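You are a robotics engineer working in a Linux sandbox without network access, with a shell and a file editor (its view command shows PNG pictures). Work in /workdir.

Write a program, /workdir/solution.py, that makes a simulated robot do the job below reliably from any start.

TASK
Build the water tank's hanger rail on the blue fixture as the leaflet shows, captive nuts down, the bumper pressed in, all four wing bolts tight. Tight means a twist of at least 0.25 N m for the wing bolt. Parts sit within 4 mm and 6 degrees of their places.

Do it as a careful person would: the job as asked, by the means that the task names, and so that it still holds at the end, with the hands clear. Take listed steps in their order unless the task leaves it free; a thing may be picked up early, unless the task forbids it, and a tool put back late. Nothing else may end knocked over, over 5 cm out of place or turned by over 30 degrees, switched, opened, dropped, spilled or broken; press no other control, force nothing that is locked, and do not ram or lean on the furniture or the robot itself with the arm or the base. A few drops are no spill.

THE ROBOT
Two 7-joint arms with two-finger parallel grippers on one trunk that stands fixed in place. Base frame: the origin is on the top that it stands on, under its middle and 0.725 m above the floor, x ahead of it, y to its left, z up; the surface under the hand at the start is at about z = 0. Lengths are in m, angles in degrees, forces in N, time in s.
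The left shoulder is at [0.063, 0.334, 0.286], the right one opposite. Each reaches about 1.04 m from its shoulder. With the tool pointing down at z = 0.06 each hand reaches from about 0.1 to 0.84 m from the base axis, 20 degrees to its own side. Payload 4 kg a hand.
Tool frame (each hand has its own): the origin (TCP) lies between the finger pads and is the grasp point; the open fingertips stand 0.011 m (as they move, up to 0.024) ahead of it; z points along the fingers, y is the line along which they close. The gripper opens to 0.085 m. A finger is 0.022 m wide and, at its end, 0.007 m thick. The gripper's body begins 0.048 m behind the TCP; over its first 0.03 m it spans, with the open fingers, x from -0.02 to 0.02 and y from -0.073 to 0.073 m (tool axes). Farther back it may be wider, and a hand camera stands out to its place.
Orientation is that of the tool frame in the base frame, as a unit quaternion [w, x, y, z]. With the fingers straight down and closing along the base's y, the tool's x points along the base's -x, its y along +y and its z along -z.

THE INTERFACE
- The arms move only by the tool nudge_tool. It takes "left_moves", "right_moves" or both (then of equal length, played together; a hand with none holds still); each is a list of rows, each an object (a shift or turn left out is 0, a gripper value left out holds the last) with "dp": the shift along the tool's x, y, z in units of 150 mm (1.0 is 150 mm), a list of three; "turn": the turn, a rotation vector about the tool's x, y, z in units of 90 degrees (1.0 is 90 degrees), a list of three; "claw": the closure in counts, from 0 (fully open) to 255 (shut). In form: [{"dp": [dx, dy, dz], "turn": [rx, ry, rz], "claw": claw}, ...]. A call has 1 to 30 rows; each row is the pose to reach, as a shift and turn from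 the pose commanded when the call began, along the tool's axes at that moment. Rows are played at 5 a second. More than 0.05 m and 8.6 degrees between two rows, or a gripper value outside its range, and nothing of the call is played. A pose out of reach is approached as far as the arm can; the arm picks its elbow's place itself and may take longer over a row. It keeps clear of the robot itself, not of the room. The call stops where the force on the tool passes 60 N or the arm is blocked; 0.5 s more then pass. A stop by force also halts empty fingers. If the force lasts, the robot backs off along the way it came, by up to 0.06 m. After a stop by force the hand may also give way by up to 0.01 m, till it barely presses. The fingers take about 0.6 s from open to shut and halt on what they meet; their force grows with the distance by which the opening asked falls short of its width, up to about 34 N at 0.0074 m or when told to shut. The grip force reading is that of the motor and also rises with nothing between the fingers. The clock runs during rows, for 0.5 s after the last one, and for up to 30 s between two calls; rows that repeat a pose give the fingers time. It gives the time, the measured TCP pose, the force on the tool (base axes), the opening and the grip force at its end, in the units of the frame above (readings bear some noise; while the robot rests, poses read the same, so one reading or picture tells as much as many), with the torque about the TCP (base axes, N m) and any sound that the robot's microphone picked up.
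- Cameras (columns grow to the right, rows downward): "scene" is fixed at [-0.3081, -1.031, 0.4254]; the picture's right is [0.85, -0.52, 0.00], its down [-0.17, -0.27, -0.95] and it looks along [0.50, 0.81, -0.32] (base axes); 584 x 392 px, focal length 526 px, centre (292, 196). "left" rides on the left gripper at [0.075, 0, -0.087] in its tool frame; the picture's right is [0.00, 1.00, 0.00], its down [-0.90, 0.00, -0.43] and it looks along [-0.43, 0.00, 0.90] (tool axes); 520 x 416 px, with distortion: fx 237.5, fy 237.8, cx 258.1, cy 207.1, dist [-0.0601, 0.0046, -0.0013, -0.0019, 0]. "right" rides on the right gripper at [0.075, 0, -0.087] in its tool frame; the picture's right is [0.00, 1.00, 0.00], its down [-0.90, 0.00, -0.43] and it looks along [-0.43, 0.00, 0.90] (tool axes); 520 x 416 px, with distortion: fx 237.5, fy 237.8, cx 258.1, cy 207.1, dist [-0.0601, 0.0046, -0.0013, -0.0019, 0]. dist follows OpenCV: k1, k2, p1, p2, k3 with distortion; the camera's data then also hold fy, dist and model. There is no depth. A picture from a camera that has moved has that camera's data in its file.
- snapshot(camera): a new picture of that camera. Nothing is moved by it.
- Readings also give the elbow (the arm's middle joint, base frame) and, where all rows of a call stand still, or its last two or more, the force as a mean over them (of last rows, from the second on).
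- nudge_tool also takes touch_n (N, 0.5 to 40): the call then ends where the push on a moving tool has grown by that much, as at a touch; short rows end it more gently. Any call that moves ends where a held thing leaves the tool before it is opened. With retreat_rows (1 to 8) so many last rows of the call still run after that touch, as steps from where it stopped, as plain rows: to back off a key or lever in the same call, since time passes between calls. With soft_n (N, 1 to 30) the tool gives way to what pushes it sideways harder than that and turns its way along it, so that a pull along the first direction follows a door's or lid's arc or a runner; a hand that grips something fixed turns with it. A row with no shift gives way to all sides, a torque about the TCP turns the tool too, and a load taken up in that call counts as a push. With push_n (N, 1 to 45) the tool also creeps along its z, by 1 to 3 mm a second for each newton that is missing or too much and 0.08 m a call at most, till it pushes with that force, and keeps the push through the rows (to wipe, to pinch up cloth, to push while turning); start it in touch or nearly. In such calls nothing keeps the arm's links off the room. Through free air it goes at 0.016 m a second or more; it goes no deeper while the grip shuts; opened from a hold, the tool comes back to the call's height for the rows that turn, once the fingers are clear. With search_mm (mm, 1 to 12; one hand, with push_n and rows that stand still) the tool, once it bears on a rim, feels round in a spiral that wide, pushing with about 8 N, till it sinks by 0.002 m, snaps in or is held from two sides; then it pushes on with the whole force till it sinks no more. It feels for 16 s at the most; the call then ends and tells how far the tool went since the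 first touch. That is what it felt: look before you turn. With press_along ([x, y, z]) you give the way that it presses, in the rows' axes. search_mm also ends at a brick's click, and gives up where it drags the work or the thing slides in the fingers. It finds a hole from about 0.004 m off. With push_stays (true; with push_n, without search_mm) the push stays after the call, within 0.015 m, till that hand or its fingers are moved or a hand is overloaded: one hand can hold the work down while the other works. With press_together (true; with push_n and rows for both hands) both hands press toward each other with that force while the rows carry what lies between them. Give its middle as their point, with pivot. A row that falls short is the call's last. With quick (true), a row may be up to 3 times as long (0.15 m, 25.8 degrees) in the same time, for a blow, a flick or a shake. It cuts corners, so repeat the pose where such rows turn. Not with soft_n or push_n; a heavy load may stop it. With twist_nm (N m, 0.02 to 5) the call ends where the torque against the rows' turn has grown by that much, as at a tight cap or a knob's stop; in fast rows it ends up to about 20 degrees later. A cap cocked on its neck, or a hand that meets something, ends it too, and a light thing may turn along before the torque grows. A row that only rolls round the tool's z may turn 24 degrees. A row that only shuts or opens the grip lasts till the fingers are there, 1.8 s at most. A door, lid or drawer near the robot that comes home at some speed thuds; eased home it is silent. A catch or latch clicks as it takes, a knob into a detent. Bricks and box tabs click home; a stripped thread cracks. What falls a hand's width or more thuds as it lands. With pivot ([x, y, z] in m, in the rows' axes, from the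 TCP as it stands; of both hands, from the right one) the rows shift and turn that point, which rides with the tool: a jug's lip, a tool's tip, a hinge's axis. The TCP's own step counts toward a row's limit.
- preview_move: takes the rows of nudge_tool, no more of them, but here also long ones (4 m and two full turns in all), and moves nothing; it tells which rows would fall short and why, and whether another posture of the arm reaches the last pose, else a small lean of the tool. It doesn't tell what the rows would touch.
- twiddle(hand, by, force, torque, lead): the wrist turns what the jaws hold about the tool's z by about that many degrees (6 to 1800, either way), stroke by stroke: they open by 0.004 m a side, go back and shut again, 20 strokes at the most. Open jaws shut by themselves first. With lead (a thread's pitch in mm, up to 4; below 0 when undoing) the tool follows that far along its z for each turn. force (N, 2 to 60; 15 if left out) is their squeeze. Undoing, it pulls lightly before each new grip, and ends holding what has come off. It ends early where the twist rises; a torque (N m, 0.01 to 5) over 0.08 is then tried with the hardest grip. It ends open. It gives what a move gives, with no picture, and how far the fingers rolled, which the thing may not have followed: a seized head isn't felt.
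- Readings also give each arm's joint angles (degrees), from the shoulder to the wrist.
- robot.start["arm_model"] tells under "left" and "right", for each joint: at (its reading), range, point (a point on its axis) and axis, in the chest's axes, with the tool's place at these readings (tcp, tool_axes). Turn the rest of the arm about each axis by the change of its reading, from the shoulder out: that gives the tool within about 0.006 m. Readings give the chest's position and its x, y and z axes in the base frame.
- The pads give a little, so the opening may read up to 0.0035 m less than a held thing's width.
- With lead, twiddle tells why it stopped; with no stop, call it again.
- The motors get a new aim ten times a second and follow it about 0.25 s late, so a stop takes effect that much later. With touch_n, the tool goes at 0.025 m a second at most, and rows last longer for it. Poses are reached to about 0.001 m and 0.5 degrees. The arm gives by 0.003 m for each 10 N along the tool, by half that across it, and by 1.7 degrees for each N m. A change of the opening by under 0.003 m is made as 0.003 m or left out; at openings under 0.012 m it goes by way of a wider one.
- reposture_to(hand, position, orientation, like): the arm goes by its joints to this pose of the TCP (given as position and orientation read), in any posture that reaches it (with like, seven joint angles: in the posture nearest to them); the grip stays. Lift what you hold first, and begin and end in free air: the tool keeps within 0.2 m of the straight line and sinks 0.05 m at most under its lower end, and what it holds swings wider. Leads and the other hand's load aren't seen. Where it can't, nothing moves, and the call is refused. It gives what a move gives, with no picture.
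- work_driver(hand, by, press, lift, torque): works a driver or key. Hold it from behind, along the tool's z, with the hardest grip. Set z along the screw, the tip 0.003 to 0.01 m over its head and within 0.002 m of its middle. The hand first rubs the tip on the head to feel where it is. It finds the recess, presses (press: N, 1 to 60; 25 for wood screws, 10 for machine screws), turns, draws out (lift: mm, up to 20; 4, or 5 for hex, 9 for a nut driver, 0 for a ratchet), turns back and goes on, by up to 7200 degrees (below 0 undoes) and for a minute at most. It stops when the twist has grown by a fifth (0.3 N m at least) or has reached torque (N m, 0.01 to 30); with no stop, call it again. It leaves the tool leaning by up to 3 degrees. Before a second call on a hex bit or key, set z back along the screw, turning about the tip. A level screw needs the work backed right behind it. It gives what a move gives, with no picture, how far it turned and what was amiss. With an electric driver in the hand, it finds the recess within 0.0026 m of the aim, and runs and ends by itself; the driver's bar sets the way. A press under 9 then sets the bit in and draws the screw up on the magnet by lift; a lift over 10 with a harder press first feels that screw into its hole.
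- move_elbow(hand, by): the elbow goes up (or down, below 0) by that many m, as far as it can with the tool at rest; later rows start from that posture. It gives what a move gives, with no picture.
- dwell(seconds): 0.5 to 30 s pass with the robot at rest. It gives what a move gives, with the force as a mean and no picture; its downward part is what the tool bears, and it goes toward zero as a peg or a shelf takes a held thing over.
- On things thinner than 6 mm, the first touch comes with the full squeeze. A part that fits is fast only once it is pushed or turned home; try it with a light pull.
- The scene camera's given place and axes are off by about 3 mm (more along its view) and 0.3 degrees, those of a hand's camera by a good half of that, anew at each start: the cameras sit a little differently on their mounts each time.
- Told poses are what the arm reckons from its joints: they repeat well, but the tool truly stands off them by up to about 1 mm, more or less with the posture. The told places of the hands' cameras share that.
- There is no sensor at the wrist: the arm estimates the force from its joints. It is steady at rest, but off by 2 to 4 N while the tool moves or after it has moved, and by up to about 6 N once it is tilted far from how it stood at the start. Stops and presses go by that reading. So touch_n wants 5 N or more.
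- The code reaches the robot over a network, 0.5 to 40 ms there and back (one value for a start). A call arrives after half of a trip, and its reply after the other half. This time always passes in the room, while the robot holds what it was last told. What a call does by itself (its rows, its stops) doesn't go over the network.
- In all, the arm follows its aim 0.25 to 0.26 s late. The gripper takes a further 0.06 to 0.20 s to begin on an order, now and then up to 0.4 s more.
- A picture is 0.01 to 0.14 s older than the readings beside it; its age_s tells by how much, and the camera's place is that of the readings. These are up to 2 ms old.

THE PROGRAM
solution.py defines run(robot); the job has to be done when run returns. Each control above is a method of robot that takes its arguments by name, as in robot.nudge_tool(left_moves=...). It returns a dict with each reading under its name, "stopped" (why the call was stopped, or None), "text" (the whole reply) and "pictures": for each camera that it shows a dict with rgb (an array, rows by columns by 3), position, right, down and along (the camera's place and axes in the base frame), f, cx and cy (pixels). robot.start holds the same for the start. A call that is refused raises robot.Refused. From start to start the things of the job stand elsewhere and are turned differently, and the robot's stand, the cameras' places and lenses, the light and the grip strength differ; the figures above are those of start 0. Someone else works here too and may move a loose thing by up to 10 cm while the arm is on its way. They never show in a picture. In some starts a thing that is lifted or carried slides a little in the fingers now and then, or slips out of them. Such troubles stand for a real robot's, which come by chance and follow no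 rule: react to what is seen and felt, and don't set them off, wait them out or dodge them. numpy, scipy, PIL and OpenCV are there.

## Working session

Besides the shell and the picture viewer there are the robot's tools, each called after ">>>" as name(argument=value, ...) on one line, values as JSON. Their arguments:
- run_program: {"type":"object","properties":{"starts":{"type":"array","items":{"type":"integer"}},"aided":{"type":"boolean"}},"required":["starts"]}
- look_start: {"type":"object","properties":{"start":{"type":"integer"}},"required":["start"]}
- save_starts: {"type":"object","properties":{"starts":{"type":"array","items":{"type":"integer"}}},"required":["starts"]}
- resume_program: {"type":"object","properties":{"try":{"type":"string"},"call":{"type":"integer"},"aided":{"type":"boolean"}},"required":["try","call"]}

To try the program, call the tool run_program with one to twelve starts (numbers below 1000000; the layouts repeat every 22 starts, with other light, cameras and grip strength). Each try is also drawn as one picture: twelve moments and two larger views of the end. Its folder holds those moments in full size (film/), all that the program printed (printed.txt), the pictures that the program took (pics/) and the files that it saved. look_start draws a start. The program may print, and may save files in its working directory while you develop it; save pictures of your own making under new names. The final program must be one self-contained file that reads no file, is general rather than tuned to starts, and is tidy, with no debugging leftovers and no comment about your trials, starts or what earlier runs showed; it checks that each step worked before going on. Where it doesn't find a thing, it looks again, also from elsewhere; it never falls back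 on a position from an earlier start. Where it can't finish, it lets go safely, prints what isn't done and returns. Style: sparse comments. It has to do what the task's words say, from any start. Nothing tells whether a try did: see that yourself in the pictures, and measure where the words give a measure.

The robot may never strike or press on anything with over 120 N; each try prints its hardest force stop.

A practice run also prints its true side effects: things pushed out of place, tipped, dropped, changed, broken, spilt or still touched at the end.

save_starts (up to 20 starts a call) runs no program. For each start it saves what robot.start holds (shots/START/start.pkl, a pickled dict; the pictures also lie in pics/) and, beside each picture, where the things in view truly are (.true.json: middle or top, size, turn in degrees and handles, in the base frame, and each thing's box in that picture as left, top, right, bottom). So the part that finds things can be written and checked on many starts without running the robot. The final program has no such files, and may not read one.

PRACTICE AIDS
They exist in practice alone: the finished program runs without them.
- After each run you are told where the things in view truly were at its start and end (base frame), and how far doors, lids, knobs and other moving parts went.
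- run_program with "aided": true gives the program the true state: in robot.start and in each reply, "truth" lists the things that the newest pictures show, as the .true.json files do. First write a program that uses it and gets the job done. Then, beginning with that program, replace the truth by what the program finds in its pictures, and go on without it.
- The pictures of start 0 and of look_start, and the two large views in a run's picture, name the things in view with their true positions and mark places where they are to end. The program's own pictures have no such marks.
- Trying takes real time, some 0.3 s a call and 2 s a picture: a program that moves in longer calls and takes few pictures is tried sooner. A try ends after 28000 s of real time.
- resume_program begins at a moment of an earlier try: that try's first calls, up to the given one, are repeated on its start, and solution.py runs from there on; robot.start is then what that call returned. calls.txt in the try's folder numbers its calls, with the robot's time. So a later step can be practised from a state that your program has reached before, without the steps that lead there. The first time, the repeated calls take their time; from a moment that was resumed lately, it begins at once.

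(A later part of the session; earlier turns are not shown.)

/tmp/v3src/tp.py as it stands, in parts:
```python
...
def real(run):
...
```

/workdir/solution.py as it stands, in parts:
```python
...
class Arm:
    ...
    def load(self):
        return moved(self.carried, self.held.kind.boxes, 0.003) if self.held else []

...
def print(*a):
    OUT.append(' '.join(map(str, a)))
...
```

```bash
cd /workdir; python3 - <<'EOF'
import pickle,re,numpy as np
for s in (219,221,223):
    R=pickle.load(open(f'runs/071_start{s}/real.pkl','rb'))
    print(s,len(R),'real total %.0f min'%(sum(r[3] for r in R)/60),'snap %.0f min'%(sum(r[3] for r in R if r[1]=='snapshot')/60))
T=dict(pickle.load(open('runs/071_start221/truths.pkl','rb')))
for c in (925,926,1068,1078,1079,1081,max(T)):
    print(c,' '.join('%s(%.0f %.0f %.0f|%.0f t%d)'%(t['name'].split()[-1][:4],*(np.array(t['centre'])*1000),t['yaw'],t['tilt']) for t in sorted(T[c],key=lambda t:(t['name'],t['centre'][1])) if abs(t['centre'][0]-.21)<.01 and t['centre'][2]>.03))
EOF
ls -la --time-style=full-iso runs/071_*/out.txt runs/071_*/solution.py runs/066_*/printed.txt runs/066_start219/solution.py runs/055_*/printed.txt runs/055_start200/solution.py runs/056_*/printed.txt runs/056_start206/solution.py | awk '{print $7,$9}' | cut -c1-8,19-; grep -n "c92[4-9] \|c10[67][0-9] \|c108[01] " runs/071_start221/out.txt | cut -c1-190
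```

```text
219 1137 real total 42 min snap 2 min
221 1448 real total 62 min snap 2 min
223 953 real total 34 min snap 1 min
925 rail(210 214 40|-90 t0) bush(209 80 60|-107 t0) bush(210 169 60|-136 t0) bush(210 260 60|-110 t0) bush(211 350 60|-167 t0) bump(210 214 54|-33 t0) pad(210 124 53|90 t0) pad(210 305 53|90 t0) brac(209 125 74|-90 t0) brac(210 305 74|90 t0) plat(209 80 37|87 t0) plat(210 260 37|88 t0) bolt(209 80 73|165 t0) bolt(210 170 64|159 t0) bolt(210 260 64|-110 t0) bolt(210 350 72|-55 t0)
926 rail(209 215 48|-90 t1) bush(211 80 69|-98 t1) bush(208 170 69|-135 t1) bush(209 260 69|-108 t1) bush(211 350 69|-167 t1) bump(209 215 62|-33 t1) pad(210 125 61|91 t1) pad(210 306 61|89 t1) brac(211 125 82|-88 t1) brac(211 305 82|88 t1) plat(211 80 37|90 t0) plat(208 260 46|88 t1) bolt(211 80 73|168 t0) bolt(208 170 72|162 t1) bolt(209 260 72|-110 t1) bolt(211 350 72|-96 t1)
1068 rail(209 215 48|-90 t1) bush(211 80 69|67 t1) bush(208 170 69|-135 t1) bush(209 260 69|-108 t1) bush(211 350 69|101 t1) bump(209 215 62|-33 t1) pad(210 125 61|91 t1) pad(210 306 61|89 t1) brac(211 125 82|-89 t1) brac(211 305 82|88 t1) plat(210 80 46|87 t1) plat(208 260 46|88 t1) bolt(210 80 72|-162 t1) bolt(208 170 72|162 t1) bolt(209 260 72|-109 t1) bolt(210 350 72|103 t1)
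1078 rail(209 215 48|-90 t1) bush(211 80 69|67 t1) bush(208 170 69|-135 t1) bush(209 260 69|-108 t1) bush(211 350 69|101 t1) bump(209 215 62|-33 t1) pad(210 125 61|91 t1) pad(210 306 61|89 t1) brac(211 125 82|-89 t1) brac(211 305 82|88 t1) plat(210 80 45|87 t1) plat(208 260 46|88 t1) bolt(210 80 72|-162 t1) bolt(208 170 72|162 t1) bolt(209 260 72|-109 t1) bolt(210 350 72|103 t1)
1079 rail(210 215 47|-90 t1) bush(211 81 71|67 t1) bush(209 170 69|-135 t1) bush(209 260 67|-108 t1) bush(211 350 65|102 t1) bump(210 215 61|-33 t1) pad(211 125 62|91 t1) pad(210 306 58|89 t1) brac(211 126 83|-88 t1) brac(210 306 79|88 t1) plat(210 80 48|87 t1) plat(209 260 44|88 t1) bolt(211 80 74|-162 t1) bolt(209 170 72|162 t1) bolt(209 261 70|-110 t1) bolt(210 350 68|103 t1)
1081 rail(210 215 47|-90 t2) bush(211 81 71|67 t2) bush(209 170 69|-135 t2) bush(209 260 66|-108 t2) bush(211 350 64|102 t2) bump(210 215 61|-33 t2) pad(211 125 63|91 t2) pad(210 306 58|89 t2) brac(211 126 83|-88 t2) brac(211 306 79|88 t2) plat(210 80 48|87 t2) plat(209 260 43|88 t2) bolt(211 80 75|-162 t2) bolt(209 170 72|162 t2) bolt(209 261 70|-110 t2) bolt(210 350 67|103 t2)
1448 rail(210 215 47|-90 t2) bush(211 81 72|67 t2) bush(209 171 69|-134 t2) bush(209 260 65|-108 t2) bush(210 350 62|102 t2) bump(210 215 61|-33 t2) pad(211 125 63|91 t2) pad(210 306 56|89 t2) brac(211 126 84|-88 t2) brac(210 306 77|89 t2) plat(211 80 49|87 t2) plat(209 260 42|88 t2) bolt(211 81 76|-174 t2) bolt(208 170 72|160 t2) bolt(209 261 69|-149 t2) bolt(209 350 65|101 t2)
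05:55:05 runs/055_start200/printed.txt
05:21:03 runs/055_start200/solution.py
05:55:14 runs/055_start201/printed.txt
06:02:34 runs/055_start202/printed.txt
05:59:26 runs/055_start203/printed.txt
05:57:29 runs/055_start204/printed.txt
05:58:37 runs/055_start205/printed.txt
06:20:16 runs/056_start206/printed.txt
06:06:18 runs/056_start206/solution.py
06:47:22 runs/056_start207/printed.txt
06:43:45 runs/056_start208/printed.txt
06:44:35 runs/056_start209/printed.txt
06:45:11 runs/056_start210/printed.txt
07:10:27 runs/056_start211/printed.txt
06:51:26 runs/056_start212/printed.txt
06:51:57 runs/056_start213/printed.txt
02:37:25 runs/066_start219/printed.txt
01:56:51 runs/066_start219/solution.py
02:32:18 runs/066_start220/printed.txt
02:32:23 runs/066_start221/printed.txt
02:28:24 runs/066_start222/printed.txt
02:22:58 runs/066_start223/printed.txt
04:22:36 runs/071_start219/out.txt
03:36:07 runs/071_start219/solution.py
04:44:02 runs/071_start221/out.txt
03:36:06 runs/071_start221/solution.py
04:13:04 runs/071_start223/out.txt
03:36:07 runs/071_start223/solution.py
939:  c924 t2078 nudge r  p[209.3, 349.9, 119.4] f[-1.0, 0.0, 0.0] m[-0.22, -0.17, -0.25] w48.1 g0  
940:  c925 t2079 nudge r  p[209.3, 349.6, 118.4] f[-2.0, 1.0, -0.0] m[-0.27, -0.29, -0.23] w14.1 g0  
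941:  c926 t2081 nudge r {'twist_nm': 0.35} p[214.0, 348.9, 119.3] f[-0.0, -1.0, -3.0] m[0.05, -0.01, -0.05] w14.1 g0 STOP stopped in row 3 (right hand): the torque grew by the amount asked 
942:  c927 t2082 nudge r  p[215.2, 348.5, 119.2] f[2.0, -1.0, -0.0] m[-0.07, 0.33, -0.06] w14.1 g1  
943:* [c927 p147] twist -0.0600 0.0141 (215.2 348.5 119.2|79.7 t178.8) (209.4 349.3 77.1|106.8 t0.0)
944:  c928 t2083 nudge r  p[215.2, 348.5, 119.2] f[2.0, -1.0, -0.0] m[-0.09, 0.33, -0.07] w14.1 g0  
945:  c929 t2086 nudge r {'twist_nm': 0.35} p[215.5, 348.1, 119.0] f[-1.0, 0.0, -1.0] m[0.02, 0.13, -0.22] w14.4 g2  
1078:  c1060 t2353 nudge r  p[210.0, 79.5, 110.7] f[1.0, -0.0, -1.0] m[-0.09, 0.16, 0.26] w15.6 g19  
1079:* [c1060 p149] twist 0.2600 0.0156 (210.0 79.5 110.7|0.9 t179.8) (209.6 80.3 68.9|27.2 t0.0)
1080:  c1061 t2354 nudge r  p[209.9, 79.6, 110.7] f[0.0, -0.0, -1.0] m[-0.03, -0.01, 0.44] w15.6 g19  
1081:* [c1061 p149] twist 0.4400 0.0156 (209.9 79.6 110.7|-3.9 t179.8) (209.6 80.3 68.9|27.2 t0.0)
1082:  c1062 t2355 nudge r  p[210.0, 79.6, 110.7] f[0.0, -1.0, 0.0] m[-0.06, -0.06, 0.54] w15.6 g20  
1083:* [c1062 p149] twist 0.5400 0.0156 (210.0 79.6 110.7|-8.7 t179.7) (209.6 80.3 68.9|27.2 t0.0)
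1084:  c1063 t2356 nudge r  p[209.9, 79.6, 110.6] f[1.0, 0.0, -1.0] m[-0.08, 0.19, -0.21] w25.6 g0  
1085:  c1064 t2357 nudge r  p[210.3, 80.2, 142.5] f[1.0, 0.0, 1.0] m[-0.12, 0.18, -0.13] w25.6 g0  
1087:  c1065 t2358 nudge r  p[210.3, 80.2, 142.5] f[1.0, 0.0, 1.0] m[-0.13, 0.18, -0.13] w0.0 g35  
1088:  c1066 t2361 repos r  p[209.0, 214.9, 180.7] f[1.0, -0.0, -2.0] m[0.0, 0.11, -0.19] w0.0 g34  
1089:  c1067 t2362 nudge r  p[209.0, 214.8, 104.6] f[1.0, -1.0, -3.0] m[-0.07, 0.11, -0.21] w0.0 g34  
1090:  c1068 t2364 nudge r {'touch_n': 8} p[209.3, 214.8, 96.3] f[0.0, 0.0, 1.0] m[-0.33, 0.15, -0.12] w0.0 g34 STOP stopped in row 7 (right hand): the force on the tool changed by as much a
1091:  c1069 t2367 nudge r {'push_n': 20} p[209.5, 215.1, 96.0] f[-2.0, -7.0, 20.0] m[-0.44, 0.28, -0.09] w0.0 g33  
1092:* [c1069 p149] proud 0.0074
1093:  c1070 t2368 nudge r  p[209.4, 215.4, 129.2] f[1.0, -1.0, -2.0] m[0.06, 0.1, -0.22] w0.0 g34  
1095:  c1071 t2370 nudge r  p[209.5, 215.4, 129.2] f[1.0, -1.0, -2.0] m[0.07, 0.1, -0.22] w65.9 g0  
1096:  c1072 t2371 nudge r  p[209.2, 214.8, 134.9] f[1.0, -2.0, -2.0] m[0.08, 0.17, -0.09] w65.9 g0  
1097:  c1073 t2379 repos r  p[209.5, 215.1, 147.9] f[1.0, -0.0, 0.0] m[-0.02, 0.23, -0.08] w65.9 g0  
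1098:  c1074 t2380 nudge r  p[209.1, 214.9, 99.8] f[2.0, -1.0, -0.0] m[0.21, 0.28, -0.12] w65.9 g0  
1099:  c1076 t2381 nudge r  p[209.5, 215.2, 81.8] f[2.0, 2.0, -2.0] m[-0.33, 0.36, -0.22] w65.9 g0  
1100:  c1077 t2383 nudge r {'touch_n': 10} p[209.0, 214.9, 60.0] f[1.0, 0.0, -1.0] m[-0.17, 0.21, -0.13] w65.9 g0  
1101:  c1078 t2384 nudge r  p[208.9, 214.9, 60.2] f[1.0, 1.0, -1.0] m[-0.16, 0.16, -0.13] w50.0 g43  
1102:  c1079 t2390 nudge r {'push_n': 15} p[209.6, 215.4, 56.2] f[-0.0, -6.0, 14.0] m[-0.41, 0.38, -0.13] w50.0 g42  
1103:  c1080 t2392 nudge r  p[209.6, 215.2, 56.0] f[1.0, -1.0, -1.0] m[-0.07, 0.23, -0.07] w66.3 g0  
1104:  c1081 t2393 nudge r  p[209.2, 214.7, 92.2] f[-1.0, -1.0, -1.0] m[0.03, -0.12, -0.21] w66.3 g0  
```

```bash
cd /workdir; for d in runs/0[0-5]*; do s=$d/solution.py; [ -f $d/out.txt ] || continue; tw=$(grep -c " twidd " $d/out.txt); st=$(grep -c "twist_nm" $d/out.txt); [ $((tw+st)) -gt 0 ] && echo -n "$(basename $d | sed 's/_start/:/')[$(grep -q 'SLOT, PLAY' $s && echo slot || echo grip) tw$tw st$st] "; done; echo; python3 dev/jolt.py 01 02 03 04 2>/dev/null | cut -c1-230 | head -50
```

```text
014:21[grip tw0 st1] 016:21[grip tw0 st13] 025:10[grip tw0 st8] 025:11[grip tw0 st8] 025:2[grip tw0 st9] 025:3[grip tw0 st3] 025:4[grip tw0 st4] 025:5[grip tw0 st10] 025:7[grip tw0 st2] 025:9[grip tw0 st20] 027:3[grip tw0 st55] 027:4[grip tw0 st43] 032:6[grip tw0 st56] 034:101[grip tw0 st4] 034:103[grip tw0 st25] 034:104[grip tw0 st58] 039:101[grip tw0 st39] 040:113[grip tw0 st56] 040:114[grip tw0 st55] 044:117[grip tw0 st53] 044:118[grip tw0 st52] 044:120[grip tw0 st53] 046:121[grip tw0 st57] 046:122[grip tw0 st54] 046:124[grip tw0 st40] 046:129[grip tw0 st52] 046:130[grip tw0 st57] 046:137[grip tw0 st55] 048:121[grip tw0 st19] 049:121[grip tw0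 st46] 050:121[grip tw0 st12] 051:121[slot tw0 st58] 052:132[slot tw0 st58] 052:133[slot tw0 st61] 052:134[slot tw0 st60] 052:138[slot tw0 st60] 053:121[slot tw0 st13] 054:145[slot tw0 st58] 054:147[slot tw0 st57] 054:149[slot tw0 st56] 054:150[slot tw0 st58] 054:153[slot tw0 st58] 059:206[slot tw0 st57] 
```

```bash
cd /workdir; ls runs/046_start121 runs/044_start117 | head -30; for r in 027_start3 027_start4 032_start6 034_start104 040_start113 040_start114 044_start117 044_start118 044_start120 046_start121 046_start122 046_start124 046_start129 046_start130 046_start137; do echo "$r: $(grep -h 'TROUBLE\|^Stopped' runs/$r/out.txt | grep -v slipped | sed 's/.*TROUBLE //' | cut -c1-44 | uniq | head -4 | tr '\n' ';') $(grep -c 'proud 0.00[2-9]' runs/$r/out.txt)"; done; sed -n '/^class Strokes/,/^def next_task/p' runs/046_start121/solution.py | head -80; grep -n "twiddle" runs/*/solution.py | head -5
```

```text
runs/044_start117:
calls.txt
film
film.png
log.pkl
out.txt
pics
points.pkl
printed.txt
solution.py

runs/046_start121:
calls.txt
film
film.png
log.pkl
out.txt
pics
points.pkl
printed.txt
solution.py
027_start3: the right arm refused a move: it found no wa; 0
027_start4: the right arm has no pose to go to;Stopped: a wing bolt does not get tight; 0
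032_start6: the right hand fell short: None; 0
034_start104: a bush does not lie right;the fingers missed the wings of a bolt; 0
040_start113: the left hand fell short: stopped in row 7 (; 0
040_start114:  0
044_start117:  0
044_start118: no free way for the right arm; 0
044_start120: a bush is not in its place; 0
046_start121: a wing bolt is not in its place;the left hand fell short: stopped in row 2 (;a place could not be looked at;the left hand fell short: stopped in row 2 (; 0
046_start122: a rail is not where it should be;a place could not be looked at;a rail is not where it should be; 0
046_start124: a wing bolt is not in its place;Stopped: there is no way to handle a wing bo; 0
046_start129: a bush does not lie right; 0
046_start130:  0
046_start137:  0
class Strokes:
    """A hand over a wing bolt that turns it clockwise, from the heading `first` on for half a turn at a time."""

    def __init__(self, arm, first, bolt):
        self.arm, self.first, self.bolt = arm, first, bolt

    def turned(self):
        return 90 - wrap(yaw_of(self.arm.tool) - self.first + 90)

    def tool(self, turned, above=0.0):
        return flat(*self.bolt.T[:3, 3] + (above + 0.0005) * UP, self.first - turned) @ GRIPS[BOLT][0].tool(0, 0)

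    def swing(self, turned, above=0.0):
        """Turn the open hand, and bring it back over the bolt."""
        if self.arm.roll(turned - self.turned()):
            raise Trouble('the hand met something beside a wing bolt')
        self.arm.move(self.tool(turned, above))

    def come_down(self, cell):
        bolt, arm = self.bolt, self.arm
        views = []
        for turned in (130, 50):
            self.swing(turned, OVER_WINGS)
            views.append(cell.seen_by(arm.look(), bolt))
        guesses = [hunt(BOLT, bolt.T @ flat(0, 0, 0, yaw), views, [(1, 1), (1, 1), (4, 2), (0, 0), (0, 0), (15, 5)])
                   for yaw in range(0, 180, 30)]
        T, met, _ = max((fit(BOLT, T, views, (1, 1, 2, 1, 1, 5)) for T in guesses), key=lambda f: f[1])
        note('wings', T, met)
        if met < 0.5:
            bolt.seated, bolt.lost = False, True
            raise Trouble('a wing bolt is not in its place')
        turned = (self.first - yaw_of(T)) % 180
        self.swing(turned, OVER_WINGS)
        arm.move(self.tool(turned), step=0.005, touch_n=10)

    def grip(self):
        """Shut on the wings; fingers that meet the hub go a little higher."""
        for _ in range(4):
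            if not 0.008 < self.arm.jaws(0) < 0.02:
                break
            self.arm.jaws(0.025)
            self.bolt.T = shifted(self.bolt.T, 0.002 * UP)
            self.arm.move(self.tool(self.turned()))
        if not 0.002 < self.arm.width < 0.008:
            raise Trouble('the fingers missed the wings of a bolt')

    def run_down(self):
        """Turn the wings till they resist."""
        bolt, arm = self.bolt, self.arm
        lag = 0.0
        for _ in range(26):
            self.grip()
            height, before = arm.tool[2, 3], self.turned()
            if lag > 0.0025:
                # The thread hasn't taken: feel for the nut.
                bolt.T, lag = shifted(bolt.T, lag * UP), 0.0
                arm.press(10, search_mm=2)
            stopped = arm.roll(180 - before, twist_nm=0.4, push_n=4)
            lead, sunk = PITCH * (self.turned() - before) / 360, height - arm.tool[2, 3]
            lag = max(0.0, lag + 0.8 * lead - sunk)
            bolt.T = flat(*bolt.T[:3, 3] - max(lead, sunk - 0.001) * UP, yaw_of(arm.tool))
            if stopped:
                arm.roll(5)
                note('twist', arm.torque[2], arm.tool, bolt.T)
                if arm.torque[2] > 0.5:
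                    return
            if self.turned() > 168:
                arm.jaws(SWEEP)
                self.swing(self.turned() - 180)
        raise Trouble('a wing bolt turns without getting tight')


def tighten(cell, bolt):
    seat = min(seats(cell, STEPS[-1]), key=lambda T: gap(T, bolt.T)[0])
    bolt.T = flat(*(seat[:3, 3] + nut_offset(cell, seat))[:2], bolt.T[2, 3], yaw_of(bolt.T))
    plan = plan_strokes(cell, bolt)
    if not plan:
        raise Stuck('a wing bolt is out of reach')
    arm, first, above = plan
    arm.other.park()
```

```bash
cd /workdir; ls; ls dev; wc -l dev/*.py; cat dev/mk.sh dev/fin.py
```

```text
dev
pics
runs
shots
show.py
solution.py
start0
all.sh
base.py
cell.py
dbg.sh
debug.py
dr.py
drop.py
dur.py
e1.py
e2.py
e3.py
e4.py
endv.py
ev.sh
fake.py
fin.py
flip.py
geo.py
job.py
jolt.py
js.py
kin.py
lab.py
mc.py
mk.sh
mont.py
motion.py
off.py
plan.py
pm.py
pops.py
pp.py
probe.py
pv.py
search.py
shapes.py
show.sh
solids.py
sub.py
te.py
th.py
th2.py
th3.py
tl.py
tp.py
ts.py
ts2.py
ts3.py
tt.py
tv.py
vision.py
x1.py
x2.py
x3.py
xbase.py
    56 dev/base.py
   201 dev/cell.py
   102 dev/debug.py
    14 dev/dr.py
    38 dev/drop.py
    18 dev/dur.py
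    12 dev/e1.py
    25 dev/e2.py
    28 dev/e3.py
    21 dev/e4.py
    19 dev/endv.py
    16 dev/fake.py
    33 dev/fin.py
    44 dev/flip.py
    37 dev/geo.py
   669 dev/job.py
    23 dev/jolt.py
    30 dev/js.py
   164 dev/kin.py
    70 dev/lab.py
    43 dev/mc.py
    12 dev/mont.py
   311 dev/motion.py
    11 dev/off.py
   279 dev/plan.py
    10 dev/pm.py
    14 dev/pops.py
    12 dev/pp.py
    10 dev/probe.py
     7 dev/pv.py
   167 dev/search.py
   159 dev/shapes.py
    90 dev/solids.py
    10 dev/sub.py
    46 dev/te.py
    20 dev/th.py
     4 dev/th2.py
    37 dev/th3.py
     6 dev/tl.py
    66 dev/tp.py
    21 dev/ts.py
    24 dev/ts2.py
    14 dev/ts3.py
    18 dev/tt.py
    67 dev/tv.py
   246 dev/vision.py
     6 dev/x1.py
     1 dev/x2.py
    22 dev/x3.py
    44 dev/xbase.py
  3397 total
#!/bin/bash
cd /workdir; cat dev/{kin,solids,shapes,vision,search,motion,plan,cell,job,debug}.py "$@" > solution.py; python3 -c "
import solution" && rm -rf __pycache__
import ast, re, sys
parts = 'kin solids shapes vision search motion plan cell job'.split()
text = ''.join(open(f'/workdir/dev/{p}.py').read() for p in parts)
text = ''.join(l for l in text.splitlines(True) if not re.match(r'\s*(note|checkpoint)\(', l))
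out = sys.argv[1] if len(sys.argv) > 1 else '/workdir/solution.py'
open(out, 'w').write(text)
tree = ast.parse(text)
assert not re.search(r'\b(note|checkpoint|traceback|pickle|truth|open)\(?\b(?<!open)', text.replace('open ', '')) , re.findall(r'.*\b(?:note|checkpoint|traceback|pickle|truth)\b.*', text)
loads = [n.id for n in ast.walk(tree) if isinstance(n, ast.Name) and isinstance(n.ctx, ast.Load)]
attrs = [n.attr for n in ast.walk(tree) if isinstance(n, ast.Attribute) and isinstance(n.ctx, ast.Load)]
strings = [n.value for n in ast.walk(tree) if isinstance(n, ast.Constant) and isinstance(n.value, str)]
for n in ast.walk(tree):
    if isinstance(n, (ast.FunctionDef, ast.ClassDef)) and n.name not in loads + attrs and not n.name.startswith('__') and n.name != 'run':
        print('unused def', n.name)
    if isinstance(n, ast.Attribute) and isinstance(n.ctx, ast.Store) and n.attr not in attrs + strings:
        print('unused attr', n.attr, n.lineno)
    if isinstance(n, ast.FunctionDef):
        used = {m.id for m in ast.walk(n) if isinstance(m, ast.Name) and isinstance(m.ctx, ast.Load)}
        made = {m.id for m in ast.walk(n) if isinstance(m, ast.Name) and isinstance(m.ctx, ast.Store)}
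        made |= {a.arg for a in n.args.args} | {h.name for h in ast.walk(n) if isinstance(h, ast.ExceptHandler) and h.name}
        for v in made - used - {'_', 'self'}:
            print('unused local', v, 'in', n.name)
for n in tree.body:
    names = [m.id for m in ast.walk(n) if isinstance(m, ast.Name) and isinstance(m.ctx, ast.Store)] if isinstance(n, ast.Assign) else \
        [(a.asname or a.name) for a in n.names] if isinstance(n, (ast.Import, ast.ImportFrom)) else []
    for v in names:
        if v not in loads and v != '_': print('unused global', v)
import builtins
defined = {m.id for m in ast.walk(tree) if isinstance(m, ast.Name) and isinstance(m.ctx, ast.Store)} | {n.name for n in ast.walk(tree) if isinstance(n, (ast.FunctionDef, ast.ClassDef, ast.ExceptHandler))} | {a.arg for a in ast.walk(tree) if isinstance(a, ast.arg)} | {(a.asname or a.name) for a in ast.walk(tree) if isinstance(a, ast.alias)} | set(dir(builtins))
print('undefined', set(loads) - defined)
for k, l in enumerate(text.splitlines(), 1):
    if len(l) > 120: print('long', k, len(l), l.strip()[:60])
print(len(text.splitlines()), 'lines')
```

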